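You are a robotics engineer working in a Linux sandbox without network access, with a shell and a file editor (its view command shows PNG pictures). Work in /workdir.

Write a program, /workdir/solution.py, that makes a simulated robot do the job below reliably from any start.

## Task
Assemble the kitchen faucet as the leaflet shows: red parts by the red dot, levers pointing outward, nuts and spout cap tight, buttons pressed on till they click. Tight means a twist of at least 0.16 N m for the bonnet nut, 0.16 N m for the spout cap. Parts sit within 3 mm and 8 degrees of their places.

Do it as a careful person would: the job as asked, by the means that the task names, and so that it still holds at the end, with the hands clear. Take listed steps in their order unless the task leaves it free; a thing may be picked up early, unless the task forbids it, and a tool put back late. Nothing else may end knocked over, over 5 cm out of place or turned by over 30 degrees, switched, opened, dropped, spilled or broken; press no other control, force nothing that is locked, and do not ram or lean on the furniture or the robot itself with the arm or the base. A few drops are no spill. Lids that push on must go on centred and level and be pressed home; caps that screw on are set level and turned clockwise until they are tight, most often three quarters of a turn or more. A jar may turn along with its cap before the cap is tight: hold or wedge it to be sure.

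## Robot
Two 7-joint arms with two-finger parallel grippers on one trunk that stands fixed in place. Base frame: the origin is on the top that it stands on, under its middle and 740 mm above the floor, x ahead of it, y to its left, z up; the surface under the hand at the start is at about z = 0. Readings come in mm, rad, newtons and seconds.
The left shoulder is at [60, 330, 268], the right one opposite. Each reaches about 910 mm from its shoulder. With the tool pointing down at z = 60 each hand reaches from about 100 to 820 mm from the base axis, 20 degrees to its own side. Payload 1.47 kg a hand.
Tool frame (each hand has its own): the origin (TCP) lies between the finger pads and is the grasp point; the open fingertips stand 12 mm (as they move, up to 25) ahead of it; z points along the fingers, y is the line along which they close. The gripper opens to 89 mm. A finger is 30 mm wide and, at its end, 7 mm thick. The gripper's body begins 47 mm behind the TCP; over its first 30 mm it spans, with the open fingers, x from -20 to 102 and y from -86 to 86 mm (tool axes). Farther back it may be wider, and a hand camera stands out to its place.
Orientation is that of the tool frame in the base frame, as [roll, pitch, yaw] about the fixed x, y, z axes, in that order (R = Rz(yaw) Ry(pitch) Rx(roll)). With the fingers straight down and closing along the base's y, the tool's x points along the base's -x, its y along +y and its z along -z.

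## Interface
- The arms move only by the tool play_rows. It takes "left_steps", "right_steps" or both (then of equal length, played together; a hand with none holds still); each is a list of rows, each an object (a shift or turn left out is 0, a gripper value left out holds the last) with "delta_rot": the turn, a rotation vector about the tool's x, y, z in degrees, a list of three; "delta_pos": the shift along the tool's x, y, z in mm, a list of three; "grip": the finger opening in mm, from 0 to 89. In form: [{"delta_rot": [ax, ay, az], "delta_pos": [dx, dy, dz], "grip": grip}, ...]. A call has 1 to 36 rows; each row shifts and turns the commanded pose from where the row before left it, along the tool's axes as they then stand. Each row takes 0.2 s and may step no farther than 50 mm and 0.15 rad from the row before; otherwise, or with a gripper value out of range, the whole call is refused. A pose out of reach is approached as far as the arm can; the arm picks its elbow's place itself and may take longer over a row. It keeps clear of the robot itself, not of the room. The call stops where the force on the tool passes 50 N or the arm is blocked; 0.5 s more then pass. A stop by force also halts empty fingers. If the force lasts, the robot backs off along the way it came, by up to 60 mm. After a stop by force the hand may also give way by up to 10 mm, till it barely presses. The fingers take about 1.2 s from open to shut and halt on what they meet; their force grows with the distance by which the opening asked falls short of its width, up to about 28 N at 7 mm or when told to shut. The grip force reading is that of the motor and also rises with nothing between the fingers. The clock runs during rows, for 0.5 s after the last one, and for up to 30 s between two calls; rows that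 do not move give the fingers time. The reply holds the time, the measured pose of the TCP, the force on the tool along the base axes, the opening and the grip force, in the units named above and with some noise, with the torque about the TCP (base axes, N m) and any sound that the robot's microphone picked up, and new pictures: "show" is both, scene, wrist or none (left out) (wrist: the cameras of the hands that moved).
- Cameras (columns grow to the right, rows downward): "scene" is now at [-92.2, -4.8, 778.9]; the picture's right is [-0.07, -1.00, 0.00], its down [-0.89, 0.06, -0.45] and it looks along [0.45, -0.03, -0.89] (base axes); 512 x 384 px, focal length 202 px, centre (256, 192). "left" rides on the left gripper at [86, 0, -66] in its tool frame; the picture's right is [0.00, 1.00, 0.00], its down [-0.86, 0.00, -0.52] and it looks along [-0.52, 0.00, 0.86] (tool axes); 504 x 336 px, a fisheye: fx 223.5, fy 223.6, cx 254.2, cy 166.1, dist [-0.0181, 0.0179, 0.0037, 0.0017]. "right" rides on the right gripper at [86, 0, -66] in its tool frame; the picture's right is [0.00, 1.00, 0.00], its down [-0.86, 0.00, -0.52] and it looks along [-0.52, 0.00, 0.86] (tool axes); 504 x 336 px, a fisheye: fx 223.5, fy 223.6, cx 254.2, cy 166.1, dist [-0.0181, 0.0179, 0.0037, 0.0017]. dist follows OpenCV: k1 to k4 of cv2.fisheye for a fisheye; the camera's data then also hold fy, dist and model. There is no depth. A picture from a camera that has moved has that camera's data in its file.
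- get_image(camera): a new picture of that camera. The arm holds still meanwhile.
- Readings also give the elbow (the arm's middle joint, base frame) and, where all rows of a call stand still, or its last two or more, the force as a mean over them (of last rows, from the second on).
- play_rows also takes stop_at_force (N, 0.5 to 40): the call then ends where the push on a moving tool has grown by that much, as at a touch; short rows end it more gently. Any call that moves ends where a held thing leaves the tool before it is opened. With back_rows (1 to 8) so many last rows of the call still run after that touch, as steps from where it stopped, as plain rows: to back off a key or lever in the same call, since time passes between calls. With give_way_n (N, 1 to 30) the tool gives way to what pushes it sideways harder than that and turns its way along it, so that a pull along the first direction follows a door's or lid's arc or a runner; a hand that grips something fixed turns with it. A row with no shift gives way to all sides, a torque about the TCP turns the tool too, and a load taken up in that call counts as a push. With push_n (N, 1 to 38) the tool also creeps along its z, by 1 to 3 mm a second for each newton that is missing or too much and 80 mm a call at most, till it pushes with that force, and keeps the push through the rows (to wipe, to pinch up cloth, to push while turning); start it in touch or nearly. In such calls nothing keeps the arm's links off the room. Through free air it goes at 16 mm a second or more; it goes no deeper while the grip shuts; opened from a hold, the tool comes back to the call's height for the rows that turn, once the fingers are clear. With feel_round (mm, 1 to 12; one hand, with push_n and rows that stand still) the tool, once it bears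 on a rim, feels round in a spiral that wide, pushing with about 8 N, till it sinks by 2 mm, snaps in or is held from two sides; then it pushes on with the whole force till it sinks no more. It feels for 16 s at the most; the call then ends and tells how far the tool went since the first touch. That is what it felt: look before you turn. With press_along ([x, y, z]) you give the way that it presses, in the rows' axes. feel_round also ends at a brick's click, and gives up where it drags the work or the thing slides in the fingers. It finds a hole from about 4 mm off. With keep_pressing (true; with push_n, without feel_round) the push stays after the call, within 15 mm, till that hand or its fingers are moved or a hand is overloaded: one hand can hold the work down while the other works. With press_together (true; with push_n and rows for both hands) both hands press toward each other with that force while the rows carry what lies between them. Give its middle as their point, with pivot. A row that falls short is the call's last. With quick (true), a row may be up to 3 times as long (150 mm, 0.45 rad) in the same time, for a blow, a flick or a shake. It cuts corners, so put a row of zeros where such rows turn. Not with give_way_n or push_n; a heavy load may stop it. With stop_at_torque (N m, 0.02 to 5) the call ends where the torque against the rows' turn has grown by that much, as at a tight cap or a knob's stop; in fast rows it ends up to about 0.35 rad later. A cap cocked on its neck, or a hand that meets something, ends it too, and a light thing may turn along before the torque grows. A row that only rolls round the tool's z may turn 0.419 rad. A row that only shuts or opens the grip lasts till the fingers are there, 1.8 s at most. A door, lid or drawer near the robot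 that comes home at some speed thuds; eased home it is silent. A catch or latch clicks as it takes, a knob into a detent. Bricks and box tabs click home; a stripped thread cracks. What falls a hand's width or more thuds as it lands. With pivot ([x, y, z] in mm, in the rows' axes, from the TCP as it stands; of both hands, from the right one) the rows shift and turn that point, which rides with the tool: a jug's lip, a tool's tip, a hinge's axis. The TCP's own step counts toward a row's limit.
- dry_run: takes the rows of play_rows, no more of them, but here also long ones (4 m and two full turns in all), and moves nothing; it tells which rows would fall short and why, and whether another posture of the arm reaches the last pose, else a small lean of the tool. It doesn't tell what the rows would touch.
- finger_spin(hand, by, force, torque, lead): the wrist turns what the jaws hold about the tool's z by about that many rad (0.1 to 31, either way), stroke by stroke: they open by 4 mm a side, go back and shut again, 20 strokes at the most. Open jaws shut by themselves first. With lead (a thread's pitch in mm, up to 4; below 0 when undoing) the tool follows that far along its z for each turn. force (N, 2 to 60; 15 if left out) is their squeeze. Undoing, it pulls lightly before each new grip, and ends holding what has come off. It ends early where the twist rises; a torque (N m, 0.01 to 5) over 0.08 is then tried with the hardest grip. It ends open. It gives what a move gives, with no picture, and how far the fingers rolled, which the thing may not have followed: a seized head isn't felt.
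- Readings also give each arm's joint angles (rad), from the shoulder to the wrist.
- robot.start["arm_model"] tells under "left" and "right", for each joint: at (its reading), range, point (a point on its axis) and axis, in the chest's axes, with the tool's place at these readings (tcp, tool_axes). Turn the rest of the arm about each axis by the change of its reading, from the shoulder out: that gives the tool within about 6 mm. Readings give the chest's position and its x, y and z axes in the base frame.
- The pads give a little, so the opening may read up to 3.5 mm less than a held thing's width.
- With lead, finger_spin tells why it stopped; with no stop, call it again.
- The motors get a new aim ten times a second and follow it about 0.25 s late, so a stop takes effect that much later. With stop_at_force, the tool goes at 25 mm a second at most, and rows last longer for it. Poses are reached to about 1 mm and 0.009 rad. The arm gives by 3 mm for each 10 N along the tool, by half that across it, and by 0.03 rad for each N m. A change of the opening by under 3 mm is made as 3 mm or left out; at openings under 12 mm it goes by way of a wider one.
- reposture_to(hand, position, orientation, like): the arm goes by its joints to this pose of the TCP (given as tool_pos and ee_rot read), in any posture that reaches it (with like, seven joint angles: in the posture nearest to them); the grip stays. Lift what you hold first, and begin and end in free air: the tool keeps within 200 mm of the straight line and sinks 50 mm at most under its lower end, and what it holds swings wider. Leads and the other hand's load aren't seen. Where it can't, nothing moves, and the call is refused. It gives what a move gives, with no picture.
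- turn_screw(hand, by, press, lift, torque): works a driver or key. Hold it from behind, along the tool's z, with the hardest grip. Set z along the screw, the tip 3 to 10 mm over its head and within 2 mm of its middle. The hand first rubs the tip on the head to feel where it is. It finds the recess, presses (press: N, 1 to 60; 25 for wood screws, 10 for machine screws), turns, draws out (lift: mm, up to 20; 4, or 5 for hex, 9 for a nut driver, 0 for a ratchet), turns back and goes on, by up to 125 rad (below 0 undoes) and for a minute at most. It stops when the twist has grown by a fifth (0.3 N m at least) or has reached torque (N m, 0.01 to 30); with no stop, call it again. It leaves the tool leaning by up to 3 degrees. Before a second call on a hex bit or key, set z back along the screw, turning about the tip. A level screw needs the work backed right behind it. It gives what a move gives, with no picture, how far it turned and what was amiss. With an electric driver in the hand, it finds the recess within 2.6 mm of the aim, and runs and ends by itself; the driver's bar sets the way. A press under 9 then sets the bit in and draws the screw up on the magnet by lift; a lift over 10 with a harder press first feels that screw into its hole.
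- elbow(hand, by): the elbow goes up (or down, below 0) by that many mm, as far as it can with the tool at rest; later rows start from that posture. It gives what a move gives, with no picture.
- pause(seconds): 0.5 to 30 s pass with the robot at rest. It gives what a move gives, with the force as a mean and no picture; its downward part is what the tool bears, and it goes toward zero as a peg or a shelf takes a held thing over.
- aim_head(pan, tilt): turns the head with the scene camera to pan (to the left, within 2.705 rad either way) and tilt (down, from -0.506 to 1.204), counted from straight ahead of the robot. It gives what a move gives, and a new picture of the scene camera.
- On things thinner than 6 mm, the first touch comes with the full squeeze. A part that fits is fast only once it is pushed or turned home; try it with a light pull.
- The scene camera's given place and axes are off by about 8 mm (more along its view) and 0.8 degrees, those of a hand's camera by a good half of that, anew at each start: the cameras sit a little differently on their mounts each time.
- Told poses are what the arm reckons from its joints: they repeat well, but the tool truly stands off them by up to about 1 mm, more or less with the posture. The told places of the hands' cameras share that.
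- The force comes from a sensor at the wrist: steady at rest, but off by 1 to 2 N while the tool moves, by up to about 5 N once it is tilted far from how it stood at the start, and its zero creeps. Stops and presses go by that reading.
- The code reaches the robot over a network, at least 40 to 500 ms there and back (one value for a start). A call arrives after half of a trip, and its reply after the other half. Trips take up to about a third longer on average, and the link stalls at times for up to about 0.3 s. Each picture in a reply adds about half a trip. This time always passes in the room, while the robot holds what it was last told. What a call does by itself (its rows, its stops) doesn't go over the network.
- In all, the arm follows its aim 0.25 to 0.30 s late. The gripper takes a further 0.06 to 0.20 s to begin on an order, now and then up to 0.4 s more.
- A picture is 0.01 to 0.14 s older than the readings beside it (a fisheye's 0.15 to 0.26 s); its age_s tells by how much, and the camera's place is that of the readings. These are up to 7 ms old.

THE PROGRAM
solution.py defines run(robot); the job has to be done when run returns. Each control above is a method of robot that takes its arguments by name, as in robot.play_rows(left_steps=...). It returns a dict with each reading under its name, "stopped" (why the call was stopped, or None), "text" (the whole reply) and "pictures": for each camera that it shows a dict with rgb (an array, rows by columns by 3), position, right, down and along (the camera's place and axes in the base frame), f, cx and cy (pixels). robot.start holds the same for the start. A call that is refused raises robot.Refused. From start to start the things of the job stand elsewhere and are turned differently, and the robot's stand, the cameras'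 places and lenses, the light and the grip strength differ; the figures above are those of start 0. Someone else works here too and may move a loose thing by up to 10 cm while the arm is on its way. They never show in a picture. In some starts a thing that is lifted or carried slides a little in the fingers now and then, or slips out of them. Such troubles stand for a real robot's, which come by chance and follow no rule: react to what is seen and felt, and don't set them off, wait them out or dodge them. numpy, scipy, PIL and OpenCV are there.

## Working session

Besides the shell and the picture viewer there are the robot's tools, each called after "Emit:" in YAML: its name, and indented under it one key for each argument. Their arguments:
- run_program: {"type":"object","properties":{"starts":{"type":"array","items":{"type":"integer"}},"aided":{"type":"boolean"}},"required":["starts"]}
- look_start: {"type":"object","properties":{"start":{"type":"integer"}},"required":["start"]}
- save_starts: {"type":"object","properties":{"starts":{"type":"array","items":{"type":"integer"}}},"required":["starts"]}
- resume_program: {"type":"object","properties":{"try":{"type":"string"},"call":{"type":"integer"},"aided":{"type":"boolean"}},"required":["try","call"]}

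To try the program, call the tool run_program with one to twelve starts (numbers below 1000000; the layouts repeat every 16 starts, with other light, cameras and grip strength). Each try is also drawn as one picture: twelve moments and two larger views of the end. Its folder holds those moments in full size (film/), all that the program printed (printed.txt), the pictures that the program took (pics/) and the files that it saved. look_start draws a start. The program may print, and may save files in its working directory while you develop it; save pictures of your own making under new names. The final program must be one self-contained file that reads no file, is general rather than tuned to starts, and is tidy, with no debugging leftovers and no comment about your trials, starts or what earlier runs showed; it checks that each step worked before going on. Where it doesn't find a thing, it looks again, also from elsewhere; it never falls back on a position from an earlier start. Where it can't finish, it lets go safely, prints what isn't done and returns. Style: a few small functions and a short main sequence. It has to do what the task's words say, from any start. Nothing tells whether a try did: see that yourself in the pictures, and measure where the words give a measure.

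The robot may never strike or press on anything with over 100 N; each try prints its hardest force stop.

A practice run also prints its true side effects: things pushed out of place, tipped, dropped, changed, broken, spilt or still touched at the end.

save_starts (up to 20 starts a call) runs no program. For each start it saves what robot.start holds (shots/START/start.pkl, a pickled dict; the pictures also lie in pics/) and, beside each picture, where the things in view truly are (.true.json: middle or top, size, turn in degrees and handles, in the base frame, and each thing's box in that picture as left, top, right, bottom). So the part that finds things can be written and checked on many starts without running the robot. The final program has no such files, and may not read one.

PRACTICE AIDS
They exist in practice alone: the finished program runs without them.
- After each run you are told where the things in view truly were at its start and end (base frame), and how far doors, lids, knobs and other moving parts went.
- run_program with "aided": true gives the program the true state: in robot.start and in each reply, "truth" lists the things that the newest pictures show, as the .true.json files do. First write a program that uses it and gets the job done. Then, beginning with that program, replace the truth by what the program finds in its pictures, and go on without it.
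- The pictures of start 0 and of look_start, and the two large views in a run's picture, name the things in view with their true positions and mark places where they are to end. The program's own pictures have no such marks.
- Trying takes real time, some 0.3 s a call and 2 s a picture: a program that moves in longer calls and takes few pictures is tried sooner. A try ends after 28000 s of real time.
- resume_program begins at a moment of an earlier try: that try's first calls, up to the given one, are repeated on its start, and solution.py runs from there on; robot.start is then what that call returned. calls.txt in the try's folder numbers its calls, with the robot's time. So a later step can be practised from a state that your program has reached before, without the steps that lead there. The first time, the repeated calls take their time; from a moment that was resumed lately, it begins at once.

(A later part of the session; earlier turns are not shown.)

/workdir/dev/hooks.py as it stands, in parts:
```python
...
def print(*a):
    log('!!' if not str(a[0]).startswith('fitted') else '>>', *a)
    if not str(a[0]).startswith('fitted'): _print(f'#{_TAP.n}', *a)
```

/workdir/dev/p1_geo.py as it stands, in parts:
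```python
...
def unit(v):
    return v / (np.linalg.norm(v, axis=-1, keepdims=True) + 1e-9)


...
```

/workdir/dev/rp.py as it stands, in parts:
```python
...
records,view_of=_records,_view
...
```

```bash
cd /workdir/dev; cat p8_fit.py; cat suffix.py hooks.py state.py
```

```text
# ---------------------------------------------------------------- fitting a part

TWISTS = 0.25, 0.25, 0.21, 0.18
PITCH, THREAD = 1.6, 4.3
ATTEMPTS = 12


def sits(part, seat):
    off = inv(seat) @ part.pose
    return (norm(off[:2, 3]) < 3 and -THREAD - 3 < off[2, 3] < 2.5 and lean_of(off[:3, 2]) < 10
            and (part.kind.period != 360 or abs(heading(off[:, 0])) < 10))


def faucet_in(bench, views, others=()):
    """The faucet's pose as these very views show it."""
    return refine(bench.faucet.shape, bench.faucet.pose, views, [1.5, 1.5, 0.7, 0, 0, 0.2], others=others)


def aim(bench, arm, seat):
    """Lines the held part up over its seat by sight; returns the tool's pose at the seat."""
    kind = arm.load.kind
    for _ in range(4):
        view = arm.look()
        check_hold(arm, view)
        goal = faucet_in(bench, [view], [arm.load.faces]) @ seat @ inv(arm.held)
        over = shift(z=kind.clear - kind.seated) @ goal
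        error = untwist(inv(arm.pose) @ over)
        if norm(error[:2]) < 0.6 and norm(error[3:]) < 1:
            break
        arm.move(over)
    return goal


def lower(arm, goal):
    """Lets the part down onto its seat, feeling for the way in where it catches; tells whether it got there."""
    kind = arm.load.kind
    short = 4.5 * (kind is RING)
    gate, end = shift(z=kind.gate - kind.seated + 4) @ goal, shift(z=short or -2.5) @ goal
    if arm.move(gate, 5, stop_at_force=6):
        arm.move(end, 2.5, stop_at_force=6)
    for _ in range(2):
        if arm.pose[2, 3] - goal[2, 3] > short + 2.2:
            arm.play([arm.pose] * 3, push_n=8, feel_round=4)
    return arm.pose[2, 3] - goal[2, 3] <= short + 2.2


def insert(bench, arm, seat):
    """Carries the held part to the faucet and sets it in its seat."""
    kind, points = arm.load.kind, bench.points(bench.faucet)

    def tool(T):
        return bench.faucet.pose @ T @ inv(arm.held)

    def cost(T):
        return arm.strain(tool(T)) + abs(arm.polar(tool(T))[5] - 290) / 5 * (kind in (NUT, CAP))

    for seat in sorted(seatings(kind, seat), key=cost):
        if (cost(seat) < np.inf and clearance(tool(seat), hand_boxes(kind.width + 14), points) > 8
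                and bench.travel(arm, shift(z=kind.clear - kind.seated) @ tool(seat))):
            break
    else:
        raise Trouble(f'no way to bring the {kind.name} to its seat')
    for _ in range(3):
        goal = aim(bench, arm, seat)
        if lower(arm, goal):
            return
        arm.move(shift(z=kind.clear - kind.seated + goal[2, 3] - arm.pose[2, 3]) @ arm.pose, 10)
    raise Trouble(f'the {kind.name} does not go in')


def plumb(arm, axis, height):
    """The tool pointing straight down along a vertical axis, and turned about it as it is now."""
    return shift(*axis[:2], height) @ turn(z=heading(-arm.pose[:3, 0])) @ DOWN


def roll(arm, angle, lead=0.0, **options):
    """Turns the hand about its own axis, clockwise from above, following a thread of that lead."""
    count = int(abs(angle) / 23.5) + 1
    step = shift(z=lead * angle / 360 / count) @ turn(z=angle / count)
    return arm.play([arm.pose @ np.linalg.matrix_power(step, i + 1) for i in range(count)], **options)


def press(arm, top, opening, force):
    """Presses on a part's top with the fingertips; returns how far above that point they came to rest."""
    touch = plumb(arm, top, top[2] + fingertip(opening))
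    arm.move(shift(z=9) @ touch)
    arm.grip(opening)
    arm.move(shift(z=-3 - 0.35 * force) @ touch, 1, stop_at_force=force)
    height = arm.pose[2, 3] - touch[2, 3]
    arm.move(shift(z=9) @ touch)
    return height


def screw(arm, kind, top):
    """Runs the nut or cap down its thread in long strokes, tightens it, and feels that it has come right down."""
    def regrip(angle):
        arm.release()
        roll(arm, angle)
        arm.move(plumb(arm, top, arm.pose[2, 3]))
        close_on(arm, kind, kind.width)

    if norm(arm.pose[:2, 3] - top[:2]) > 2 or lean_of(-arm.pose[:3, 2]) > 2:
        regrip(0)
    left = 990
    while left > 0:
        stroke = min(left, arm.polar(arm.pose)[5] - 45)
        left = left - stroke if roll(arm, stroke, PITCH, stop_at_torque=0.1) else 0
        regrip(-60 * ((315 - arm.polar(arm.pose)[5]) // 60))
    for torque in TWISTS:
        arm.call('finger_spin', hand=arm.side, by=4.0, force=60, torque=torque, lead=PITCH)
        if 'rose to the torque' in (arm.reply['stopped'] or ''):
            break
    else:
        raise Trouble(f'the {kind.name} does not get tight')
    if abs(press(arm, top, 20 * (kind is NUT), 4)) > 2.5:
        raise Trouble(f'the {kind.name} has not come down its thread')


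def click(arm, kind, top):
    """Lets the button go and presses it home."""
    arm.release()
    for force in 30, 40, 40:
        press(arm, top, 0, force)
        if arm.snapped:
            return
    raise Trouble(f'the {kind.name} does not click')


def inspect(bench, arm, kind, seat):
    """Lets go, rises, and makes sure by sight that the part is in its seat; returns its pose on the faucet."""
    arm.release()
    arm.move(shift(z=max(30, kind.clear + 30 - arm.pose[2, 3])) @ arm.pose, 15)
    arm.grip(70)
    views, droop = [arm.look()], 4 * (kind.period == 360)
    for again in False, True:
        if again:
            bench.look_around(place_of(bench.faucet.pose, seat[:3, 3]))
            views += bench.views
        faucet = faucet_in(bench, views)
        others, spread = [apply(faucet, bench.faucet.shape.faces)], [0.4, 0.4, 0.7, 0, droop / 2, {60: 15, 360: 3}.get(kind.period, 0)]
        T = seek(kind.shape, faucet @ seat @ turn(y=droop), views, spread, faucet @ seat, others)
        if merit(kind.shape, T, views, others) > 0.3:
            return inv(faucet) @ T
    raise Trouble(f'the {kind.name} is not in its seat')


def centre_spout(bench, arm):
    """Swivels the spout straight, by closing the fingers loosely on its nose where that belongs."""
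    nose = bench.faucet.pose @ bench.seat(SPOUT) @ shift(150, 0, 90)
    for tool in sorted((nose @ turn(z=yaw) @ DOWN for yaw in (0, 180)), key=arm.strain):
        if bench.travel(arm, shift(z=40) @ tool, opening=80):
            if arm.move(tool, 5, stop_at_force=8):
                arm.grip(25)
                arm.grip(60)
            arm.move(shift(z=40) @ tool)
            return


def fit(bench):
    """One try at the next step; tells whether it is done. A part that cannot be fitted as it is held stays in the hand."""
    kind, seat = bench.todo[0][0], bench.seat(*bench.todo[0])
    place = bench.faucet.pose @ seat
    part = bench.locate(kind, place)
    grasp = take(bench, obstacle(bench, part, place) or part, place)
    arm, ready = grasp.arm, grasp.square and grasp.arm.load is part
    if not (ready and sits(part, place)):
        lift(arm)
        if not ready or lean_of(-arm.held[:3, 2]) > 10:
            return False
        insert(bench, arm, seat)
    seat = shift(z=-THREAD if kind in (NUT, CAP) else -(kind in BUTTONS.values())) @ seat
    top = np.r_[part.pose[:2, 3], seat[2, 3] + kind.shape.points[:, 2].max()]
    if kind in (NUT, CAP):
        screw(arm, kind, top)
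    if kind in BUTTONS.values():
        click(arm, kind, top)
    pose = inspect(bench, arm, kind, seat)
    if kind is CAP:
        centre_spout(bench, arm)
    bench.faucet.shape = bench.faucet.shape.joined(kind.shape, pose)
    bench.unsure.remove(part)
    return True


# ---------------------------------------------------------------- the job


def explore(bench):
    bench.survey()
    bench.find_faucet()
    bench.find_fixtures()
    bench.study_faucet()
    bench.find_parts(SPOUT)
    return True


def withdraw(bench):
    for arm in bench.arms:
        bench.park(arm)
    return True


def persist(bench, action):
    """Tries an action, with empty hands each time, until it works out; tells whether it did."""
    bench.tried, bench.failures = [], []
    for arm in bench.arms:
        arm.snapped = False
    for _ in range(ATTEMPTS):
        try:
            let_go(bench)
            if action(bench):
                return True
        except Hopeless as trouble:
            print(trouble)
            break
        except (Trouble, bench.robot.Refused) as trouble:
            print(trouble)
    return False


def assemble(bench):
    while bench.todo and persist(bench, fit):
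        print('fitted:', bench.todo.pop(0)[0].name)


def run(robot):
    bench = Bench(robot)
    if persist(bench, explore):
        assemble(bench)
    persist(bench, withdraw)
    if bench.todo:
        print('not done:', ', '.join(kind.name for kind, _ in bench.todo))


# ======================================================================== dev harness
import pickle as _pk, time as _tm, sys as _sys, traceback as _tb, os as _os, resource as _rs
np.set_printoptions(precision=1, suppress=True, linewidth=220)
_LOG = None
_TAP = None


def log(*a):
    if _LOG:
        _LOG.write(" ".join(map(str, a)) + "\n"); _LOG.flush()


class _Tap:
    def __init__(s, robot):
        s.r, s.start, s.Refused, s.n, s.last, s.truth = robot, robot.start, robot.Refused, 0, robot.start, {}
        s.rec = open('rec.pkl', 'wb')
        s.keep('start', {}, robot.start)

    def keep(s, name, kw, rep):
        r = dict(rep)
        r['pictures'] = {k: {**p, 'rgb': cv2.imencode('.png', p['rgb'])[1]} for k, p in rep.get('pictures', {}).items() if k != 'scene' or s.n}
        _pk.dump((name, kw, r), s.rec); s.rec.flush()

    def __getattr__(s, name):
        def call(**kw):
            f, names = _sys._getframe(1), []
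            while f:
                if f.f_code.co_name not in ('call', 'play', '<genexpr>', 'wrapped', 'run', '_run', '<module>', '<listcomp>', '<lambda>', '_tagged_look', '_resume', 'assemble') and 'solution' in f.f_code.co_filename + 'solution' * (f.f_globals is globals()): names.append(f.f_code.co_name)
                f = f.f_back
            try:
                rep = getattr(s.r, name)(**kw)
            except s.Refused as e:
                log('REFUSED', name, e); _pk.dump((name, kw, str(e)), s.rec); raise
            s.n += 1
            s.keep(name, kw, rep)
            side = kw.get('hand') or ('left' if 'left_steps' in kw else 'right')
            opts = {k: v for k, v in kw.items() if 'steps' not in k and k != 'hand'}
            where = '>'.join(names[:3][::-1])
            if name == 'dry_run':
                if 'every row is in reach' not in rep['text']: log(f'   #{s.n} dry {side[0]} {where}: {rep["text"][:260]!r}')
                return rep
            s.last = rep
            if side + '_tool_pos' not in rep:
                log(f'#{s.n} {name} {opts}'); return rep
            extra = [l for l in rep['text'].split('\n') if not l.startswith(('left_', 'right_', 'time_s', 'chest', 'head pan', 'left joints', 'right joints')) and l.strip()]
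            rows = kw.get(side + '_steps', [])
            e = rep[side + '_ee_rot']
            log(f'#{s.n} t={rep["time_s"]:.0f} {side[0].upper()} {where} {name if name != "play_rows" else len(rows)} {opts or ""} p={np.array(rep[side + "_tool_pos"])} yaw={np.degrees(e[2]):.0f} '
                f'F={np.array(rep[side + "_ft_force"])} Tz={rep[side + "_torque"][2]} g={rep[side + "_finger_gap"]}', ' | '.join(extra)[:330])
            return rep
        return call


def _truth(name, near):
    name = {'red': 'hot', 'blue': 'cold'}.get(name.split()[0], '') + ' ' + name.split()[-1]
    T = [t for t in _TAP.last.get('truth', []) if all(w in t['name'] for w in name.split())]
    if not T:
        return ''
    t = min(T, key=lambda t: norm(np.array(t['centre']) - near))
    return f'truth {t["centre"]} yaw {t.get("yaw")} tilt {t.get("tilt")} err {near - t["centre"]}'


def _say(kind, T):
    m = place_of(T, kind.shape.middle)
    return f'{kind.name} at {m} yaw {heading(T[:3, 0]):.0f} lean {lean_of(T[:3, 2]):.0f} ' + _truth(kind.name, m)


def _wrap(owner, name, after=None, before=None):
    space = globals() if owner is None else None
    if (space is not None and name not in space) or (space is None and not hasattr(owner, name)):
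        return
    f = space[name] if space is not None else getattr(owner, name)

    def wrapped(*a, **k):
        t = _tm.process_time()
        if before: before(*a, **k)
        r = f(*a, **k)
        try:
            log(f'  = {name} [{_tm.process_time() - t:.1f}s]', after(r, *a, **k) if after else '')
        except Exception as e:
            log('  = ', name, 'log failed', repr(e))
        return r
    if space is not None: space[name] = wrapped
    else: setattr(owner, name, wrapped)


exec(open('/workdir/dev/state.py').read())
exec(open('/workdir/dev/hooks.py').read())
exec(open('/workdir/dev/exper.py').read())
_run = run


def run(robot):
    global _LOG, _TAP
    _LOG = open('log.txt', 'w')
    _TAP = _Tap(robot)
    try:
        if robot.start['time_s'] > 1:
            _resume(_TAP)
        else:
            (_experiment() or _run)(_TAP)
    except Exception:
        log(_tb.format_exc()); print(_tb.format_exc()[-900:])
    print('cpu', round(_tm.process_time()), 'mem', _rs.getrusage(0).ru_maxrss // 1024, 'calls', _TAP.n)
def _parts(b): return ''.join('\n      ' + _say(p.kind, p.pose) for p in b.parts)
_wrap(Bench, 'find_faucet', lambda r, b: f'{untwist(b.faucet.pose)}')
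_wrap(Bench, 'study_faucet', lambda r, b: f'{untwist(b.faucet.pose)} red {b.red_side} mounts {[untwist(a.mount) for a in b.arms]}')
_wrap(Bench, 'find_fixtures', lambda r, b: f'{[untwist(f.pose)[[0, 1, 5]] for f in b.fixtures]}')
_wrap(Bench, 'find_parts', lambda r, b, w: f'missing {[k.name for k in b.missing()]}' + _parts(b))
_wrap(Bench, 'search', lambda r, b, kind, groups, lo, hi, seat=None: f'{kind.name} {lo} {hi} views {len(b.views)}' + ''.join(f'\n      {b.evidence(t):.0f} {np.round(b.rate(t), 2).tolist()} ' + _say(kind, t.pose) for t in r[:4]))
_wrap(None, 'obstacle', lambda r, b, p, s: r and _say(r.kind, r.pose))
_wrap(None, 'approach', lambda r, b, p, s: f'{r.arm.side} square {r.square} handle {p.kind.handles.index(r.handle)} open {r.opening} polar {r.arm.polar(p.pose @ r.grip)} part in tool {inv(r.grip)[:3, 3]} lean {lean_of(-r.grip[:3, 2]):.0f}')
_wrap(None, 'sight', lambda r, b, arm, p: _say(p.kind, p.pose) + f' merit {merit(p.shape, p.pose, [arm.view], b.faces(p.middle, p)):.2f}')
_held = []
_wrap(None, 'check_hold', lambda r, arm, view: f'held {arm.held[:3, 3]} lean {lean_of(-arm.held[:3, 2]):.1f} moved {untwist(inv(_held.pop()) @ arm.held)} merit {merit(arm.load.shape, view.tool @ arm.held, [view]):.2f} ' + _say(arm.load.kind, view.tool @ arm.held), before=lambda arm, view: _held.append(arm.held))
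_wrap(None, 'aim', lambda r, b, arm, seat: f'goal {r[:3, 3]} part {place_of(r @ arm.held, np.zeros(3))}')
_wrap(None, 'lower', lambda r, arm, goal: f'{r} above goal {arm.pose[:3, 3] - goal[:3, 3]}')
_wrap(None, 'press', lambda r, arm, top, o, f: f'height {r:.1f}')
_wrap(None, 'put_down', lambda r, b, arm: f'{_say(arm.load.kind, arm.load.pose)} foot {arm.load.points[:, 2].min():.1f} polar {arm.polar(arm.pose)}')
def _insp(r, b, arm, kind, seat):
    F = faucet_in(b, [arm.view])
    return f'off seat {untwist(inv(seat) @ r)} merit {merit(kind.shape, F @ r, [arm.view], [apply(F, b.faucet.shape.faces)]):.2f} ' + _say(kind, b.faucet.pose @ r)
_wrap(None, 'inspect', _insp)
def _spout(b, arm, tag):
    arm.look(); log('   ', tag, [(t['name'], t['centre'], t['yaw'], t['tilt']) for t in _TAP.last.get('truth', []) if 'spout' in t['name']])
_wrap(None, 'centre_spout', lambda r, b, arm: _spout(b, arm, 'after'), before=lambda b, arm: _spout(b, arm, 'before'))
_wrap(None, 'fit', before=lambda b: (log('======== FIT', b.todo[0][0].name, 'after call', _TAP.n), _dump(b)))
_look = Arm.look
def _tagged_look(arm, *a, **k):
    v = _look(arm, *a, **k); v.source = (_os.getcwd(), _TAP.n); return v
Arm.look = _tagged_look
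_print = print
def print(*a):
    log('!!' if not str(a[0]).startswith('fitted') else '>>', *a)
    if not str(a[0]).startswith('fitted'): _print(f'#{_TAP.n}', *a)
import io as _io, glob as _gl, pickle as _pk, os as _os
def _consts():
    C = dict(FAUCET=FAUCET, RACK=RACK, STAND=STAND, LEAFLET=LEAFLET, TRUNK=TRUNK)
    for k, _ in STEPS: C[k.name] = k; C[k.name + '.shape'] = k.shape
    return C


def _dump(bench):
    names = {id(v): k for k, v in _consts().items()}
    def th(t): return None if t is None else (names.get(id(t.shape)) or vars(t.shape), t.pose, t.kind and t.kind.name, {'views': [v.source for v in t.views]})
    st = dict(time=_TAP.last['time_s'], n=_TAP.n, step=[len(STEPS) - len(bench.todo)], mounts={a.side: a.mount for a in bench.arms}, bias={a.side: a.bias for a in bench.arms},
              faucet=th(bench.faucet), fixtures=[th(t) for t in bench.fixtures], parts=[th(t) for t in bench.parts], views=[v.source for v in bench.views],
              red=bench.red_side, unsure=[th(t) for t in bench.unsure if t not in bench.parts], doubt=[bench.parts.index(t) for t in bench.unsure if t in bench.parts])
    _pk.dump(st, open(f'state_{_TAP.n}.pkl', 'wb'))


def _records(folder, cache={}):
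    if folder not in cache:
        out, f = [], open(folder + '/rec.pkl', 'rb')
        while True:
            try: e = _pk.load(f)
            except Exception: break
            if not isinstance(e[2], str): out.append(e)
        cache[folder] = out
    return cache[folder]


def _view(source, mounts):
    r = _records(source[0])[source[1]][2]
    h, p = [(h, p) for h, p in r['pictures'].items() if h != 'scene'][0]
    v = View({**p, 'rgb': cv2.imdecode(p['rgb'], 1)}, mounts[h], r[h + '_finger_gap'])
    v.source, v.hand, v.reply, v.n = source, h, r, source[1]
    return v


def _load(path, robot):
    st, C = _pk.load(open(path, 'rb')), _consts()
    bench = Bench(robot); cache = {}
    def view(s):
        if s not in cache: cache[s] = _view(s, {a.side: a.mount for a in bench.arms})
        return cache[s]
    def th(t):
        if isinstance(t[0], str): shape = C[t[0]]
        else: shape = Shape.__new__(Shape); vars(shape).update(t[0])
        return Thing(shape, t[1], t[2] and C[t[2]], [view(s) for s in t[3].get('views', [])])
    for a in bench.arms:
        a.mount[:], a.bias = st['mounts'][a.side], st['bias'][a.side]
        a.read({**robot.start, 'pictures': {}})
    bench.faucet, bench.fixtures, bench.parts = th(st['faucet']), [th(t) for t in st['fixtures']], [th(t) for t in st['parts']]
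    bench.views = [view(s) for s in st['views']]
    bench.red_side, bench.todo = st.get('red', 1), list(STEPS[(st['step'] or [0])[0]:])
    bench.unsure = [th(t) for t in st.get('unsure', [])] + [bench.parts[i] for i in st.get('doubt', [])]
    return bench, st


def _resume(robot):
    path = open('/workdir/dev/resume.txt').read().strip()
    bench, st = _load(path, robot)
    log('resumed', path, st['time'], robot.start['time_s'])
    exec(open('/workdir/dev/resumed.py').read(), globals(), dict(bench=bench))
```

```bash
cd /workdir/dev; cat t36.py; cat rp.py; cat ed.py; cat lg; cat resumed.py; cat exper.py; ls ../runs; ls ../runs/024*
```

```text
from rp import *
import matplotlib; matplotlib.use('Agg'); import matplotlib.pyplot as plt
fig,ax=plt.subplots(4,1,figsize=(13,10))
for k,(f,side) in enumerate(product(('024_start11','024_start14'),('left','right'))):
    rec=records('/workdir/runs/'+f); R=[(n,r[2]) for n,r in enumerate(rec) if side+'_joint angles' in r[2] and n<700]
    N=[n for n,_ in R]; J=np.array([r[side+'_joint angles'] for _,r in R]); sh=np.array([60,330*(1 if side=='left' else -1),268])
    E=np.array([r[side+'_elbow'] for _,r in R])-sh; W=np.array([np.array(r[side+'_tool_pos'])-Rotation.from_euler('xyz',r[side+'_ee_rot']).as_matrix()[:,2]*247 for _,r in R])-sh
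    u=unit(W); up=unit([0,0,1]-u*u[:,2:]); lat=np.cross(up,u); sw=np.arctan2((E*lat).sum(1),(E*up).sum(1))*(1 if side=='left' else -1)
    for j in 0,1,2,4,5: ax[k].plot(N,J[:,j],label=f'J{j+1}',lw=0.8)
    ax[k].plot(N,sw,'k',label='swivel'); ax[k].grid(); ax[k].set_title(f+side)
ax[0].legend(ncol=6); plt.tight_layout(); plt.savefig('m.png',dpi=85)
"""replay helpers"""
from tools import *
def REC(run,s):
    out=[]; f=open(f'/workdir/runs/{run:03d}_start{s}/rec.pkl','rb')
    while True:
        try: e=pickle.load(f)
        except Exception: return out
        if not isinstance(e[2],str): out.append(e)
def RV(rec,n,M):
    r=rec[n][2]; h,p=[(h,p) for h,p in r['pictures'].items() if h!='scene'][0]
    v=View({**p,'rgb':cv2.imdecode(p['rgb'],1)},M[h],r[h+'_finger_gap']); v.hand=h; v.reply=r; v.n=n; return v
def TRU(rec,n,word): return [t for t in rec[n][2].get('truth',[]) if word in t['name']]
exec(open('/workdir/dev/state.py').read())
records,view_of=_records,_view
class FakeRobot:
    def __init__(s,folder,n=0): s.start={**_records(folder)[n][2],'pictures':{}}
def ST(run,s,n=None):
    folder=f'/workdir/runs/{run:03d}_start{s}'
    ns=sorted(int(f.split('_')[-1][:-4]) for f in glob.glob(folder+'/state_*.pkl'))
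    n=ns[-1] if n is None else max(k for k in ns if k<=n)
    b,st=_load(f'{folder}/state_{n}.pkl',FakeRobot(folder,n)); b.M={a.side:a.mount for a in b.arms}; b.folder=folder
    b.V=lambda k:_view((folder,k),b.M)
    return b
def sub(f,a,b,n=1):
    p=open('/workdir/dev/'+f).read()
    assert p.count(a)>=1 and (n==0 or p.count(a)==n),(f,a,p.count(a))
    open('/workdir/dev/'+f,'w').write(p.replace(a,b))
def func(f,name,new,indent=''):
    """replace def/class name by new text"""
    import re
    p=open('/workdir/dev/'+f).read()
    m=re.search(rf'^{indent}(def|class) {name}\b.*\n(({indent}[ ].*)?\n)*',p,re.M); assert m,(f,name)
    tail=len(m.group(0))-len(m.group(0).rstrip('\n'))
    open('/workdir/dev/'+f,'w').write(p[:m.start()]+(new.strip('\n')+'\n'*tail if new else '')+p[m.end():])
#!/bin/bash
# usage: lg run start [grep -v pattern]
cat /workdir/runs/$1_start$2/log.txt | grep -v -E "survey>|>park|study_faucet>" | cut -c1-${3:-230}
assemble(bench); persist(bench, withdraw); print('left', len(bench.todo))
def _startno(): return int(_os.getcwd().split('start')[-1])


def _experiment():
    return None
002_start1
003_start0
004_start0
005_start0
006_start0
007_start0
007_start1
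007_start2
007_start3
008_start10
008_start11
008_start12
008_start13
008_start14
008_start15
008_start4
008_start5
008_start6
008_start7
008_start8
008_start9
009_start0
010_start0
011_start0
012_start0
013_start0
014_start0
015_start0
016_start0
017_start0
018_start0
019_start0
020_start0
021_start0
021_start1
021_start3
021_start6
022_start1584
022_start1600
022_start1607
022_start1608
022_start2
022_start4
022_start5
022_start9
023_start11
023_start14
024_start11
024_start14
../runs/024_start11:
calls.txt
film
film.png
log.txt
pics
printed.txt
rec.pkl
solution.py
state_119.pkl
state_140.pkl
state_172.pkl
state_204.pkl
state_284.pkl
state_339.pkl
state_397.pkl
state_419.pkl
state_433.pkl
state_475.pkl
state_500.pkl
state_514.pkl
state_553.pkl
state_570.pkl
state_596.pkl
state_621.pkl
state_672.pkl
state_736.pkl
state_787.pkl
state_838.pkl
state_87.pkl
state_892.pkl
state_946.pkl
state_997.pkl

../runs/024_start14:
calls.txt
film
film.png
log.txt
pics
printed.txt
rec.pkl
solution.py
state_101.pkl
state_1021.pkl
state_1038.pkl
state_1055.pkl
state_1072.pkl
state_1093.pkl
state_123.pkl
state_138.pkl
state_164.pkl
state_228.pkl
state_277.pkl
state_298.pkl
state_318.pkl
state_327.pkl
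state_356.pkl
state_392.pkl
state_415.pkl
state_428.pkl
state_512.pkl
state_568.pkl
state_590.pkl
state_660.pkl
state_681.pkl
state_754.pkl
state_76.pkl
state_875.pkl
state_906.pkl
state_935.pkl
```

```bash
cd /workdir/dev; cat > t36.py <<'E'
from rp import *
import sys
f,side,step=sys.argv[1],sys.argv[2],int(sys.argv[3])
rec=records('/workdir/runs/'+f); R=[(n,r[2]) for n,r in enumerate(rec) if side+'_joint angles' in r[2] and (side+'_steps' in r[1] and r[0]!='dry_run' or n==0)]
N=[n for n,_ in R]; J=np.array([r[side+'_joint angles'] for _,r in R]); sh=np.array([60,330*(1 if side=='left' else -1),268])
E=np.array([r[side+'_elbow'] for _,r in R])-sh; W=np.array([np.array(r[side+'_tool_pos'])-Rotation.from_euler('xyz',r[side+'_ee_rot']).as_matrix()[:,2]*247 for _,r in R])-sh
u=unit(W); up=unit([0,0,1]-u*u[:,2:]); lat=np.cross(up,u); sw=np.arctan2((E*lat).sum(1),(E*up).sum(1))*(1 if side=='left' else -1)
last=None
for i in range(len(N)):
    if last is None or abs(J[i,:6]-last[:6]).max()>step/10:
        last=J[i]; print(N[i],np.round(J[i],1),'sw',round(np.degrees(sw[i])),'W',np.round(W[i]),'E',np.round(E[i]))
E
python3 t36.py 024_start14 left 5 | head -60
```

```text
0 [ 1.3 -0.7 -0.7  2.1 -0.4  1.6 -2.4] sw 37 W [334. -87. 323.] E [ -2. 162. 249.]
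2 [-0.4 -0.6 -0.8  2.1 -0.4  1.6  0.4] sw 34 W [ 30. 367. 324.] E [-147.  -14.  259.]
29 [-0.4 -1.2 -0.4  2.8 -0.6  1.2  0.5] sw 34 W [106. 153. 222.] E [-249.  -69.  148.]
32 [ 0.1 -0.5 -0.6  2.5 -0.4  0.8  0.3] sw 18 W [291. 169. 222.] E [-102.   44.  276.]
35 [ 0.3 -1.3 -0.2  2.9 -0.3  1.2  0.3] sw 20 W [157.  12. 222.] E [-254.   80.  133.]
38 [ 0.5 -0.6 -0.3  2.6 -0.3  0.8  0.2] sw 12 W [296. -26. 223.] E [-107.   72.  268.]
44 [ 0.8 -1.2 -0.1  2.9 -0.2  1.1  0.1] sw 8 W [ 144. -102.  220.] E [-174.  175.  166.]
50 [ 1.4 -0.  -0.7  2.2 -0.   0.9 -2.1] sw 2 W [ 341. -280.  154.] E [ 38. -22. 294.]
62 [ 0.2 -1.1 -0.9  2.  -0.8  1.9  0.8] sw 73 W [ 32. 367. 319.] E [-236.   88.  158.]
82 [ 1.4  0.2 -1.2  2.3  0.3  0.8  0.9] sw -12 W [430. -85.  87.] E [ 63. -67. 283.]
94 [ 1.9 -0.3 -1.2  2.3 -0.4  1.   0.9] sw 19 W [ 340. -230.  142.] E [ 69.  60. 283.]
112 [ 1.8  0.5 -1.   1.8  0.5  1.1  0.6] sw -27 W [ 338. -431.  144.] E [  13. -175.  240.]
126 [ 1.4 -0.9 -1.1  2.9 -0.6  1.2  0.8] sw 42 W [ 243. -115.   54.] E [ 17. 210. 210.]
136 [ 1.1 -0.9 -1.7  2.5 -0.9  1.3  0.7] sw 53 W [323. 186.  -5.] E [-59. 234. 174.]
140 [ 0.3 -1.7 -0.6  3.  -0.8  1.5  0.7] sw 59 W [117.  68. 162.] E [-276.  112.    5.]
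143 [ 0.9 -1.6 -1.2  2.7 -1.2  1.8 -0.9] sw 88 W [242. 139. 108.] E [-153.  255.   10.]
149 [ 0.5 -1.  -1.   2.8 -0.9  1.2  2.6] sw 48 W [242. 139. 109.] E [-175.  153.  186.]
153 [ 1.7 -1.1 -1.4  2.7 -0.9  1.7  0.6] sw 62 W [ 282. -101.   28.] E [ 74. 253. 138.]
161 [ 1.8 -1.1 -1.8  2.  -0.7  0.9  1.8] sw 61 W [491. 132.  16.] E [102. 251. 124.]
166 [ 1.4 -1.  -1.2  2.5 -1.2  1.1  0.8] sw 58 W [349.   0. 162.] E [  5. 243. 172.]
169 [ 1.9 -1.2 -1.5  2.  -1.2  1.5 -1.1] sw 73 W [490.  -0. 109.] E [139. 240. 107.]
175 [ 1.9 -0.6 -1.8  2.1 -0.7  1.1  2.4] sw 37 W [491.  -0. 109.] E [115. 151. 230.]
188 [ 1.9 -0.4 -1.3  2.3 -0.5  1.   2.6] sw 25 W [ 338. -228.  141.] E [ 85.  84. 273.]
196 [ 2.3 -1.2 -1.4  2.3 -1.2  1.4 -1.5] sw 71 W [ 339. -229.   84.] E [213. 177. 109.]
198 [ 2.2 -0.4 -1.6  2.4 -0.6  0.9  2.3] sw 27 W [ 342. -230.   84.] E [116.  72. 264.]
201 [ 2.3 -1.2 -1.4  2.3 -1.2  1.4 -1.5] sw 71 W [ 340. -228.   83.] E [214. 178. 107.]
203 [ 2.2 -0.5 -1.6  2.4 -0.6  0.8  2.3] sw 28 W [ 339. -228.   83.] E [118.  77. 262.]
206 [ 2.3 -1.2 -1.4  2.3 -1.2  1.4 -1.5] sw 71 W [ 341. -228.   82.] E [214. 178. 107.]
208 [ 2.2 -0.5 -1.6  2.4 -0.6  0.8  2.3] sw 27 W [ 341. -228.   82.] E [118.  75. 263.]
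211 [ 2.3 -1.2 -1.4  2.3 -1.2  1.4 -1.5] sw 72 W [ 340. -228.   81.] E [214. 178. 105.]
213 [ 2.2 -0.5 -1.6  2.4 -0.7  0.9  2.3] sw 29 W [ 341. -229.   80.] E [122.  78. 260.]
231 [ 0.7 -1.2 -1.2  2.8 -1.1  1.4  0.9] sw 65 W [240. 140.  74.] E [-177.  209.  116.]
239 [ 3.1 -0.7 -1.9  1.8 -0.7  1.2  1.9] sw 42 W [ 343. -431.  141.] E [212. -32. 206.]
245 [ 3.  -1.3 -1.6  1.8 -1.3  1.5 -1.6] sw 74 W [ 340. -432.   86.] E [283. -10.  91.]
280 [ 2.6 -1.1 -1.4  2.5 -1.2  1.3  0.6] sw 64 W [ 178. -316.   72.] E [244.  98. 139.]
301 [ 1.3 -1.3 -1.2  2.8 -1.2  1.5  1. ] sw 71 W [264. -35.  72.] E [-16. 285.  84.]
309 [ 3.  -1.  -1.7  1.7 -1.   1.4  0.7] sw 59 W [ 338. -432.  153.] E [248. -15. 164.]
321 [ 2.  -1.1 -1.3  2.7 -1.1  1.3  0.8] sw 62 W [ 242. -206.   74.] E [163. 207. 139.]
329 [ 1.6 -1.5 -0.7  2.9 -1.   1.4  0.8] sw 61 W [ 133. -114.  161.] E [ 52. 289.  50.]
332 [ 2.2 -1.5 -1.2  2.6 -1.2  1.7 -1. ] sw 85 W [ 242. -205.  109.] E [207. 211.  34.]
338 [ 1.9 -0.9 -1.2  2.6 -0.9  1.2  2.6] sw 48 W [ 242. -206.  109.] E [117. 190. 197.]
341 [ 0.8 -1.7 -0.6  1.9 -1.2  2.6  1.2] sw 122 W [ 32. 370. 317.] E [-184.  233.   18.]
361 [ 2.7 -1.3 -1.2  2.5 -1.4  1.4  0.9] sw 76 W [ 127. -313.  162.] E [271.  80.  92.]
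370 [ 3.1 -0.8 -1.7  2.1 -0.9  1.2  2.5] sw 49 W [ 180. -447.  109.] E [220. -34. 198.]
373 [ 0.9 -1.5 -0.7  1.9 -1.1  2.3  1.3] sw 105 W [152. 349. 320.] E [-146.  251.   64.]
397 [ 2.3 -1.2 -0.8  2.9 -0.7  1.4  0.8] sw 48 W [  33. -224.  143.] E [197. 170. 144.]
401 [ 2.4 -0.8 -1.3  3.  -1.2  0.8  0.9] sw 42 W [  30. -226.    4.] E [182.  95. 215.]
406 [ 2.6 -0.8 -1.5  2.1 -0.9  1.3  0.6] sw 50 W [ 337. -330.  156.] E [205.  72. 203.]
417 [ 0.4 -1.3 -0.8  2.  -1.   2.1  0.9] sw 86 W [ 33. 366. 322.] E [-240.  130.  118.]
466 [ 0.1 -1.8 -0.7  2.6 -1.   1.8  0.2] sw 104 W [  8. 228. 222.] E [-287.   72.  -37.]
469 [ 0.8 -1.4 -1.1  2.3 -1.2  1.5  0.1] sw 88 W [214. 302. 222.] E [-175.  233.   62.]
478 [ 1.7 -1.2 -1.1  2.3 -1.   1.3 -0. ] sw 69 W [366. -68. 222.] E [ 91. 246. 140.]
487 [ 0.3 -1.2 -0.9  2.  -0.9  2.   0.9] sw 82 W [ 32. 366. 321.] E [-241.  117.  129.]
616 [ 0.5 -1.1 -0.6  2.7 -0.9  1.5  1.6] sw 43 W [210.  85. 222.] E [-208.  135.  164.]
619 [ 1.  -0.6 -0.9  2.3 -0.9  1.2  1.4] sw 31 W [369.  33. 221.] E [-39. 139. 260.]
622 [ 1.  -1.1 -0.4  2.7 -0.7  1.4  1.4] sw 26 W [ 172. -105.  222.] E [-105.  217.  175.]
625 [ 1.3 -0.6 -0.6  2.4 -0.7  1.1  1.3] sw 22 W [ 285. -173.  223.] E [-10. 129. 268.]
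634 [ 1.8 -0.8 -0.2  2.7 -0.5  1.1  1.2] sw 7 W [ -17. -247.  222.] E [ 48. 172. 238.]
637 [ 1.  -1.2 -0.9  2.8 -1.1  1.2  0.8] sw 53 W [243. -14. 160.] E [-93. 243. 145.]
640 [ 1.6 -1.2 -1.3  2.4 -1.2  1.5 -1.1] sw 71 W [385. -23. 109.] E [ 72. 266. 112.]Exception ignored on flushing sys.stdout:
BrokenPipeError: [Errno 32] Broken pipe
```

```bash
cd /workdir/dev; python3 t36.py 024_start11 right 7 | head -50;  grep -h " dry " ../runs/024_start14/log.txt | cut -c1-330 | head -8
```

```text
0 [ 1.  -0.3 -0.3  1.8 -0.1  1.7 -2.5] sw 10 W [309. 200. 403.] E [-12. -53. 293.]
5 [-0.4 -0.9 -0.2  2.3 -0.3  1.5  0.2] sw 24 W [ 126. -152.  389.] E [-198.   62.  213.]
9 [-0.1 -0.5 -0.4  2.5 -0.3  0.8  0.2] sw 12 W [ 293. -170.  222.] E [-88. -14. 284.]
12 [ 0.1 -1.3 -0.1  2.9 -0.2  1.2  0.2] sw 11 W [155. -14. 221.] E [-262.  -33.  138.]
18 [ 0.6 -0.4  0.   2.5  0.   0.7 -0. ] sw -1 W [275. 190. 223.] E [-64. -41. 288.]
21 [ 0.6 -1.1  0.   2.9  0.   1.1 -0. ] sw 0 W [145. 102. 222.] E [-201. -140.  170.]
27 [-0.4 -0.6 -0.8  2.1 -0.4  1.5  0.4] sw 34 W [  31. -369.  318.] E [-146.   14.  259.]
65 [ 0.5  0.1  0.3  2.1 -0.   1.   2.1] sw 1 W [343. 330. 152.] E [ 59.  48. 288.]
77 [-0.3 -0.7  0.1  2.8  0.1  0.6 -0.1] sw -2 W [249. -66. 162.] E [-133.   48.  262.]
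89 [-1.4 -0.4 -0.1  2.1 -0.   1.4  0. ] sw 3 W [  32. -369.  319.] E [-18.  55. 292.]
226 [-0.6 -1.2  0.5  2.8  0.3  1.2  0.5] sw -37 W [198.  24. 221.] E [-200.  158.  153.]
238 [ 0.2 -1.1  0.7  2.7  0.6  1.2  0.3] sw -51 W [ 86. 232. 222.] E [-251.  -19.  159.]
241 [-1.  -0.4 -0.4  2.1 -0.1  1.4  0.1] sw 10 W [  32. -369.  318.] E [-50.  49. 289.]
348 [ 0.4 -0.3  0.9  2.1  0.2  1.2 -0.6] sw -15 W [ 75. 421. 248.] E [-66.  20. 290.]
352 [ 0.5  0.4  0.8  2.4 -0.6  0.6 -0. ] sw 19 W [ 75. 422.   6.] E [106. 104. 258.]
375 [-0.2 -0.1  0.7  2.5  0.1  0.7  2.3] sw -4 W [339. 178.  82.] E [ 16.  31. 296.]
399 [-0.8 -0.4 -0.6  2.1 -0.2  1.5  0.2] sw 18 W [  33. -370.  318.] E [-82.  39. 284.]
438 [ 0.7 -0.6  0.6  2.7  0.5  0.7 -0.4] sw -18 W [ 94. 282. 163.] E [-116.  -55.  268.]
441 [-0.5 -0.3  1.7  2.3  0.4  0.9  1.6] sw -17 W [140. 417. 109.] E [-55.  88. 279.]
450 [-2.8  0.8  2.2  2.  -0.6  1.7  0.3] sw 51 W [ 179. -336.  320.] E [-164. -107.  224.]
518 [-1.2  0.6  2.4  2.7 -0.7  0.7  0.5] sw 23 W [ 95. 281. 162.] E [  83. -120.  260.]
521 [-1.2 -0.1  2.4  2.3  0.   0.8  1.9] sw -2 W [139. 418. 109.] E [ 10.  64. 290.]
530 [-2.8  0.8  2.2  2.  -0.6  1.7  0.3] sw 51 W [ 181. -338.  318.] E [-164. -108.  224.]
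559 [-1.1  0.6  2.   2.7 -0.7  0.8 -0.1] sw 29 W [163. 273.  73.] E [109. -95. 261.]
567 [-2.6  0.7  1.9  2.8 -1.   0.9  0.9] sw 38 W [ 251. -161.   49.] E [-122. -140.  233.]
572 [-2.8  1.7  2.5  3.  -0.9  1.6  0.8] sw 64 W [117. -69. 162.] E [-268. -129.   -8.]
575 [-2.7  0.9  2.2  2.8 -0.8  1.1  2.5] sw 41 W [ 242. -140.  109.] E [-170. -125.  210.]
585 [-0.8  0.4  1.7  2.5 -0.6  0.8  1.1] sw 24 W [240. 307.  75.] E [117. -39. 271.]
611 [-2.7  0.8  2.3  2.9 -0.3  0.5  0.2] sw 35 W [ 238. -102.  122.] E [-151. -119.  227.]
612 [-2.5  1.2  1.4  2.9 -1.5  0.5  1.2] sw 67 W [ 184. -151.   11.] E [-191. -199.  113.]
621 [-2.1  0.2  1.1  2.8 -1.8 -0.5  1.7] sw 16 W [ 164. -152.   15.] E [  -9. -100.  280.]
623 [-1.8 -0.8  1.   2.5 -2.1 -1.1  2. ] sw -52 W [236. -62. 163.] E [ 96. 177. 219.]
637 [-3.1 -0.3  1.6  1.7 -2.8 -1.3  2.8] sw -21 W [ 118. -318.  301.] E [ 85. -45. 282.]
663 [-2.  -0.2  1.3  2.7 -1.8 -0.5  1.8] sw -8 W [ 212. -107.   41.] E [ 61.  11. 291.]
688 [-3.1 -0.3  1.6  1.7 -2.8 -1.3  2.8] sw -20 W [ 121. -318.  300.] E [ 83. -46. 282.]
714 [-3.  -0.7  2.   2.4 -1.9 -1.3  1.8] sw -32 W [ 247. -211.   24.] E [207.  -9. 214.]
738 [-1.9 -0.9  1.   2.5 -2.1 -1.1  2. ] sw -54 W [230. -62. 162.] E [ 99. 183. 213.]
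752 [-3.1 -0.3  1.5  1.7 -2.8 -1.4  2.8] sw -24 W [ 117. -319.  301.] E [ 94. -45. 279.]
778 [-2.6 -1.1  1.8  1.7 -2.2 -1.4  2. ] sw -57 W [445. -96.  71.] E [251.  94. 129.]
789 [-1.8 -0.8  1.   2.5 -2.1 -1.1  2. ] sw -50 W [238. -63. 163.] E [ 94. 173. 224.]
803 [-3.1 -0.2  1.7  1.7 -2.9 -1.3  2.9] sw -16 W [ 118. -318.  302.] E [ 68. -48. 286.]
829 [-2.9 -1.   2.   1.7 -2.1 -1.4  1.7] sw -46 W [ 407. -203.   54.] E [258.  10. 148.]
840 [-1.8 -0.8  1.   2.5 -2.1 -1.1  2. ] sw -49 W [234. -65. 162.] E [ 91. 171. 226.]
854 [-3.  -0.3  1.6  1.7 -2.8 -1.3  2.8] sw -21 W [ 121. -317.  300.] E [ 84. -45. 282.]
880 [-2.1 -0.7  1.6  2.3 -2.1 -0.8  2. ] sw -41 W [324. -31.  64.] E [143. 147. 215.]
908 [-3.1 -0.3  1.5  1.7 -2.8 -1.4  2.7] sw -27 W [ 122. -317.  303.] E [101. -44. 277.]
934 [-2.3 -1.   1.7  2.  -2.2 -1.2  2.1] sw -53 W [388. -54.  72.] E [208. 140. 161.]
948 [-1.8 -0.8  1.   2.5 -2.1 -1.   2.1] sw -47 W [242. -50. 163.] E [ 76. 170. 232.]
962 [-3.1 -0.3  1.5  1.7 -2.8 -1.4  2.8] sw -26 W [ 122. -319.  300.] E [100. -45. 277.]
988 [-2.6 -1.3  1.9  1.3 -2.3 -1.6  2.4] sw -66 W [518. -38.  40.] E [274.  92.  70.]
   #847 dry l travel>route>reaches: 'left hand would fall short: row 21 (row 21: the arm is stretched; short by 35.0 mm and 0.105 rad; another posture of the arm reaches the last pose)'
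   #848 dry l travel>route>reaches: 'left hand would fall short: row 20, 21 (row 20: the arm is stretched; short by 67.0 mm and 0.192 rad; another posture of the arm reaches the last pose)'
   #849 dry l travel>route>reaches: 'left hand would fall short: row 19, 20, 21, 22 (row 19: the arm is stretched; short by 38.0 mm and 0.105 rad; another posture of the arm reaches the last pose)'
   #850 dry l travel>route>reaches: 'left hand would fall short: row 21 (row 21: the arm is stretched; short by 29.0 mm and 0.087 rad; another posture of the arm reaches the last pose)'
   #851 dry l travel>route>reaches: 'left hand would fall short: row 20, 21 (row 20: the arm is stretched; short by 28.0 mm and 0.087 rad; another posture of the arm reaches the last pose)'
   #852 dry l travel>route>reaches: 'left hand would fall short: row 20, 21, 22, 23 (row 20: the arm is stretched; short by 75.0 mm and 0.209 rad; another posture of the arm reaches the last pose)'
   #853 dry l travel>route>reaches: 'left hand would fall short: row 21 (row 21: the arm is stretched; short by 29.0 mm and 0.087 rad; another posture of the arm reaches the last pose)'
   #854 dry l travel>route>reaches: 'left hand would fall short: row 20, 21 (row 20: the arm is stretched; short by 67.0 mm and 0.192 rad; another posture of the arm reaches the last pose)'
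```

View /workdir/runs/024_start14/film.png

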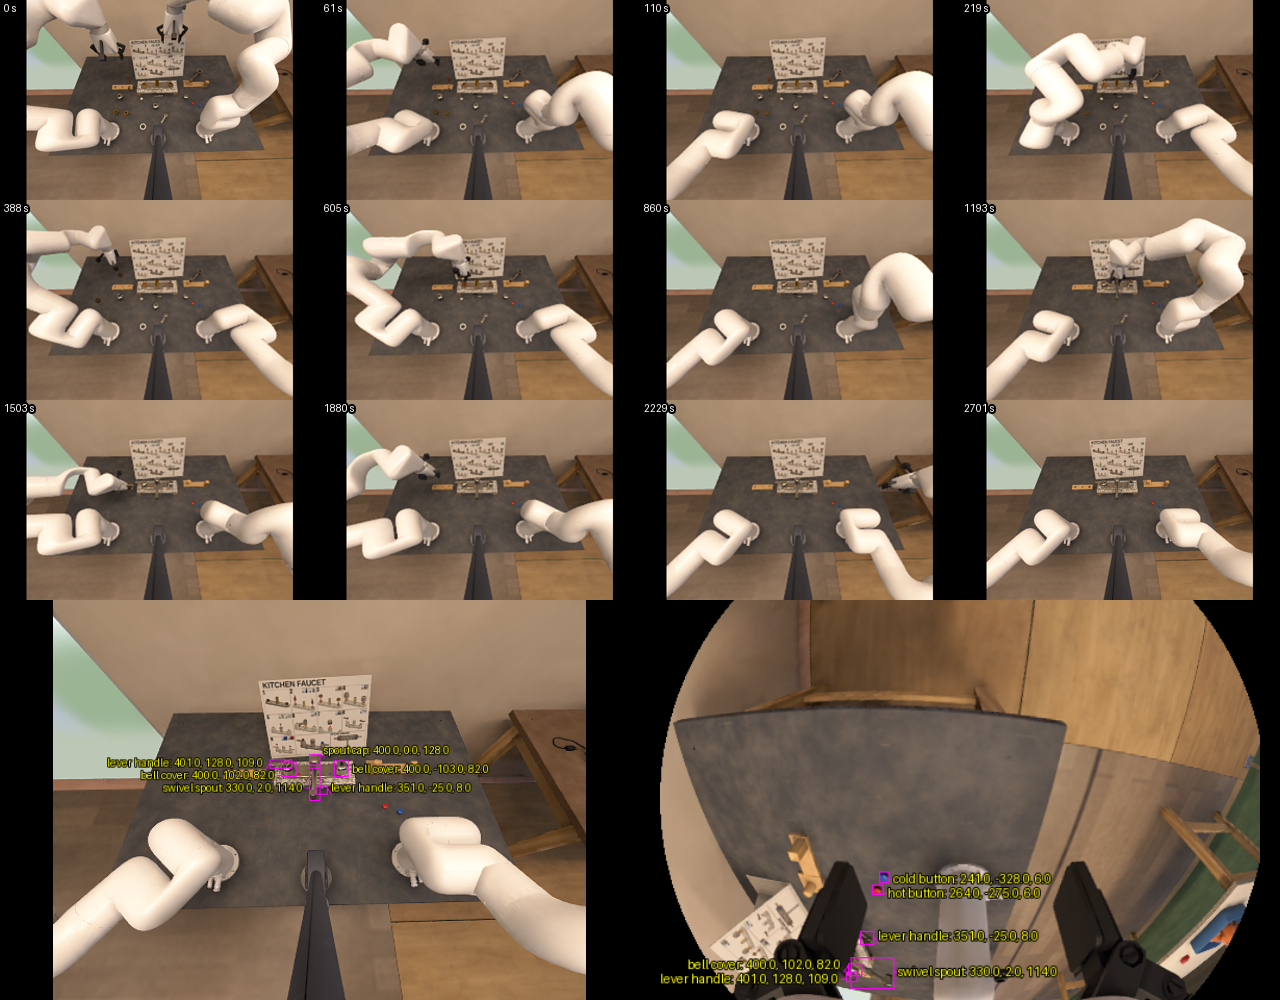

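```bash
cd /workdir/dev; cat t29.py; cat t33.py; grep -n -E "centre_spout|before|after" ../runs/024_start14/log.txt | grep -v "FIT" | cut -c1-260 | head -20
```

```text
from tools import *
ALLK=[*CARTRIDGES.values(),NUT,NUT,BELL,BELL,DIVERTER,RING,SPOUT,CAP,LEVER,LEVER,*BUTTONS.values()]
class FR:
    start={'pictures':{},**{f'{s}_tool_pos':[300,0,300] for s in('left','right')},**{f'{s}_finger_gap':89 for s in('left','right')},**{f'{s}_ee_rot':[3.14,0,3.14] for s in('left','right')}}
def world(s):
    b=Bench(FR()); F=pickle.load(open(f'cal{s}.pkl','rb'))[0]
    if F[0,0]<0: F=F@turn(z=180)
    b.faucet=Thing(FAUCET,F); b.red_side=1
    fx,ps=pickle.load(open(f'world{s}.pkl','rb'))
    b.fixtures=[Thing([LEAFLET,RACK,STAND][i],T) for T,i in fx]; b.parts=[Thing(ALLK[i].shape,T,ALLK[i]) for T,i in ps]
    return b
def desc(b,p,g):
    tool=p.pose@g.grip; q=g.arm.polar(tool); room=room_for(p,g.grip,g.handle.width,b.points(p))[0]; off=inv(g.grip)[:3,3]
    return f'{p.kind.name} {p.middle[:2].round()} sq={g.square} h={p.kind.handles.index(g.handle)} {g.arm.side} r={q[1]:.0f} lean={norm(q[3:5]):.0f} roll={q[5]:.0f} strain={g.arm.strain(tool):.1f} room={room:.1f} open={g.opening-g.handle.width:.0f} off={off.round(1)} low={lowest(tool,hand_boxes(g.handle.width)):.1f}',g.arm.strain(tool),room,off
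if __name__=='__main__':
  for s in map(int,sys.argv[2:]):
    b=world(s); out=f'{s}:'; t=time.time()
    for kind,side in STEPS:
        P=[p for p in b.parts if p.kind is kind]
        if not P: out+=f' NO {kind.name}'; continue
        seat=b.faucet.pose@b.seat(kind,side); p=min(P,key=lambda p:norm(p.middle-seat[:3,3])); t1=time.time()
        o=obstacle(b,p,seat)
        if o: out+=f'\n   OBSTACLE for {kind.name}: {o.kind.name} {o.middle.round()}'
        g=next(grasps(b,p,seat),None)
        if g:
            d,st,room,off=desc(b,p,g)
            if sys.argv[1]=='v' or not g.square or st>3 or room<4.4 or abs(off[0])>1 or time.time()-t1>3: out+=f'\n   {d} [{time.time()-t1:.1f}s]'
        else: out+=f'\n   {kind.name} {p.middle.round()} NONE [{time.time()-t1:.1f}s]'
        b.parts.remove(p); b.faucet.shape=b.faucet.shape.joined(kind.shape,b.seat(kind,side))
    print(out,f' [{time.time()-t:.0f}s]',flush=True)
from t29 import *
b=world(14); F=b.faucet.pose
p=[p for p in b.parts if p.kind is LEVER and p.middle[0]>300][0]
b.parts=[q for q in b.parts if q.kind in (LEVER,CAP,*BUTTONS.values())]
for kind,side in STEPS[:8]: b.faucet.shape=b.faucet.shape.joined(kind.shape,b.seat(kind,side))
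for g in islice(grasps(b,p,F@b.seat(LEVER,1)),12): print(desc(b,p,g)[0])
655:    before [('swivel spout', [330.0, 2.0, 114.0], -92.0, 0), ('spout cap', [400.0, 0.0, 128.0], 16.0, 0)]
656:#563 t=1240 R fit>centre_spout>travel 9  p=[250.3  -0.6 201. ] yaw=0 F=[ 0.2 -0.2  0.4] Tz=0.03 g=79.7 
657:#564 t=1242 R fit>centre_spout>move 8 {'stop_at_force': 8} p=[250.9   0.5 161.9] yaw=-0 F=[ 0.2 -0.4  0.3] Tz=0.03 g=79.7 
658:#565 t=1244 R fit>centre_spout>grip 1  p=[250.8   3.7 162.5] yaw=-0 F=[ 1.   7.5 -2.1] Tz=0.02 g=25.9 
659:#566 t=1246 R fit>centre_spout>grip 1  p=[250.9   4.2 162.6] yaw=-0 F=[ 0.5 -0.2  0.5] Tz=0.03 g=59.5 
660:#567 t=1247 R fit>centre_spout>move 1  p=[250.6  -2.9 201.1] yaw=-0 F=[ 0.6 -0.2  0. ] Tz=0.02 g=59.5 
662:    after [('swivel spout', [330.0, 2.0, 114.0], -92.0, 0), ('spout cap', [400.0, 0.0, 128.0], 16.0, 0)]
663:  = centre_spout [0.0s] None
```

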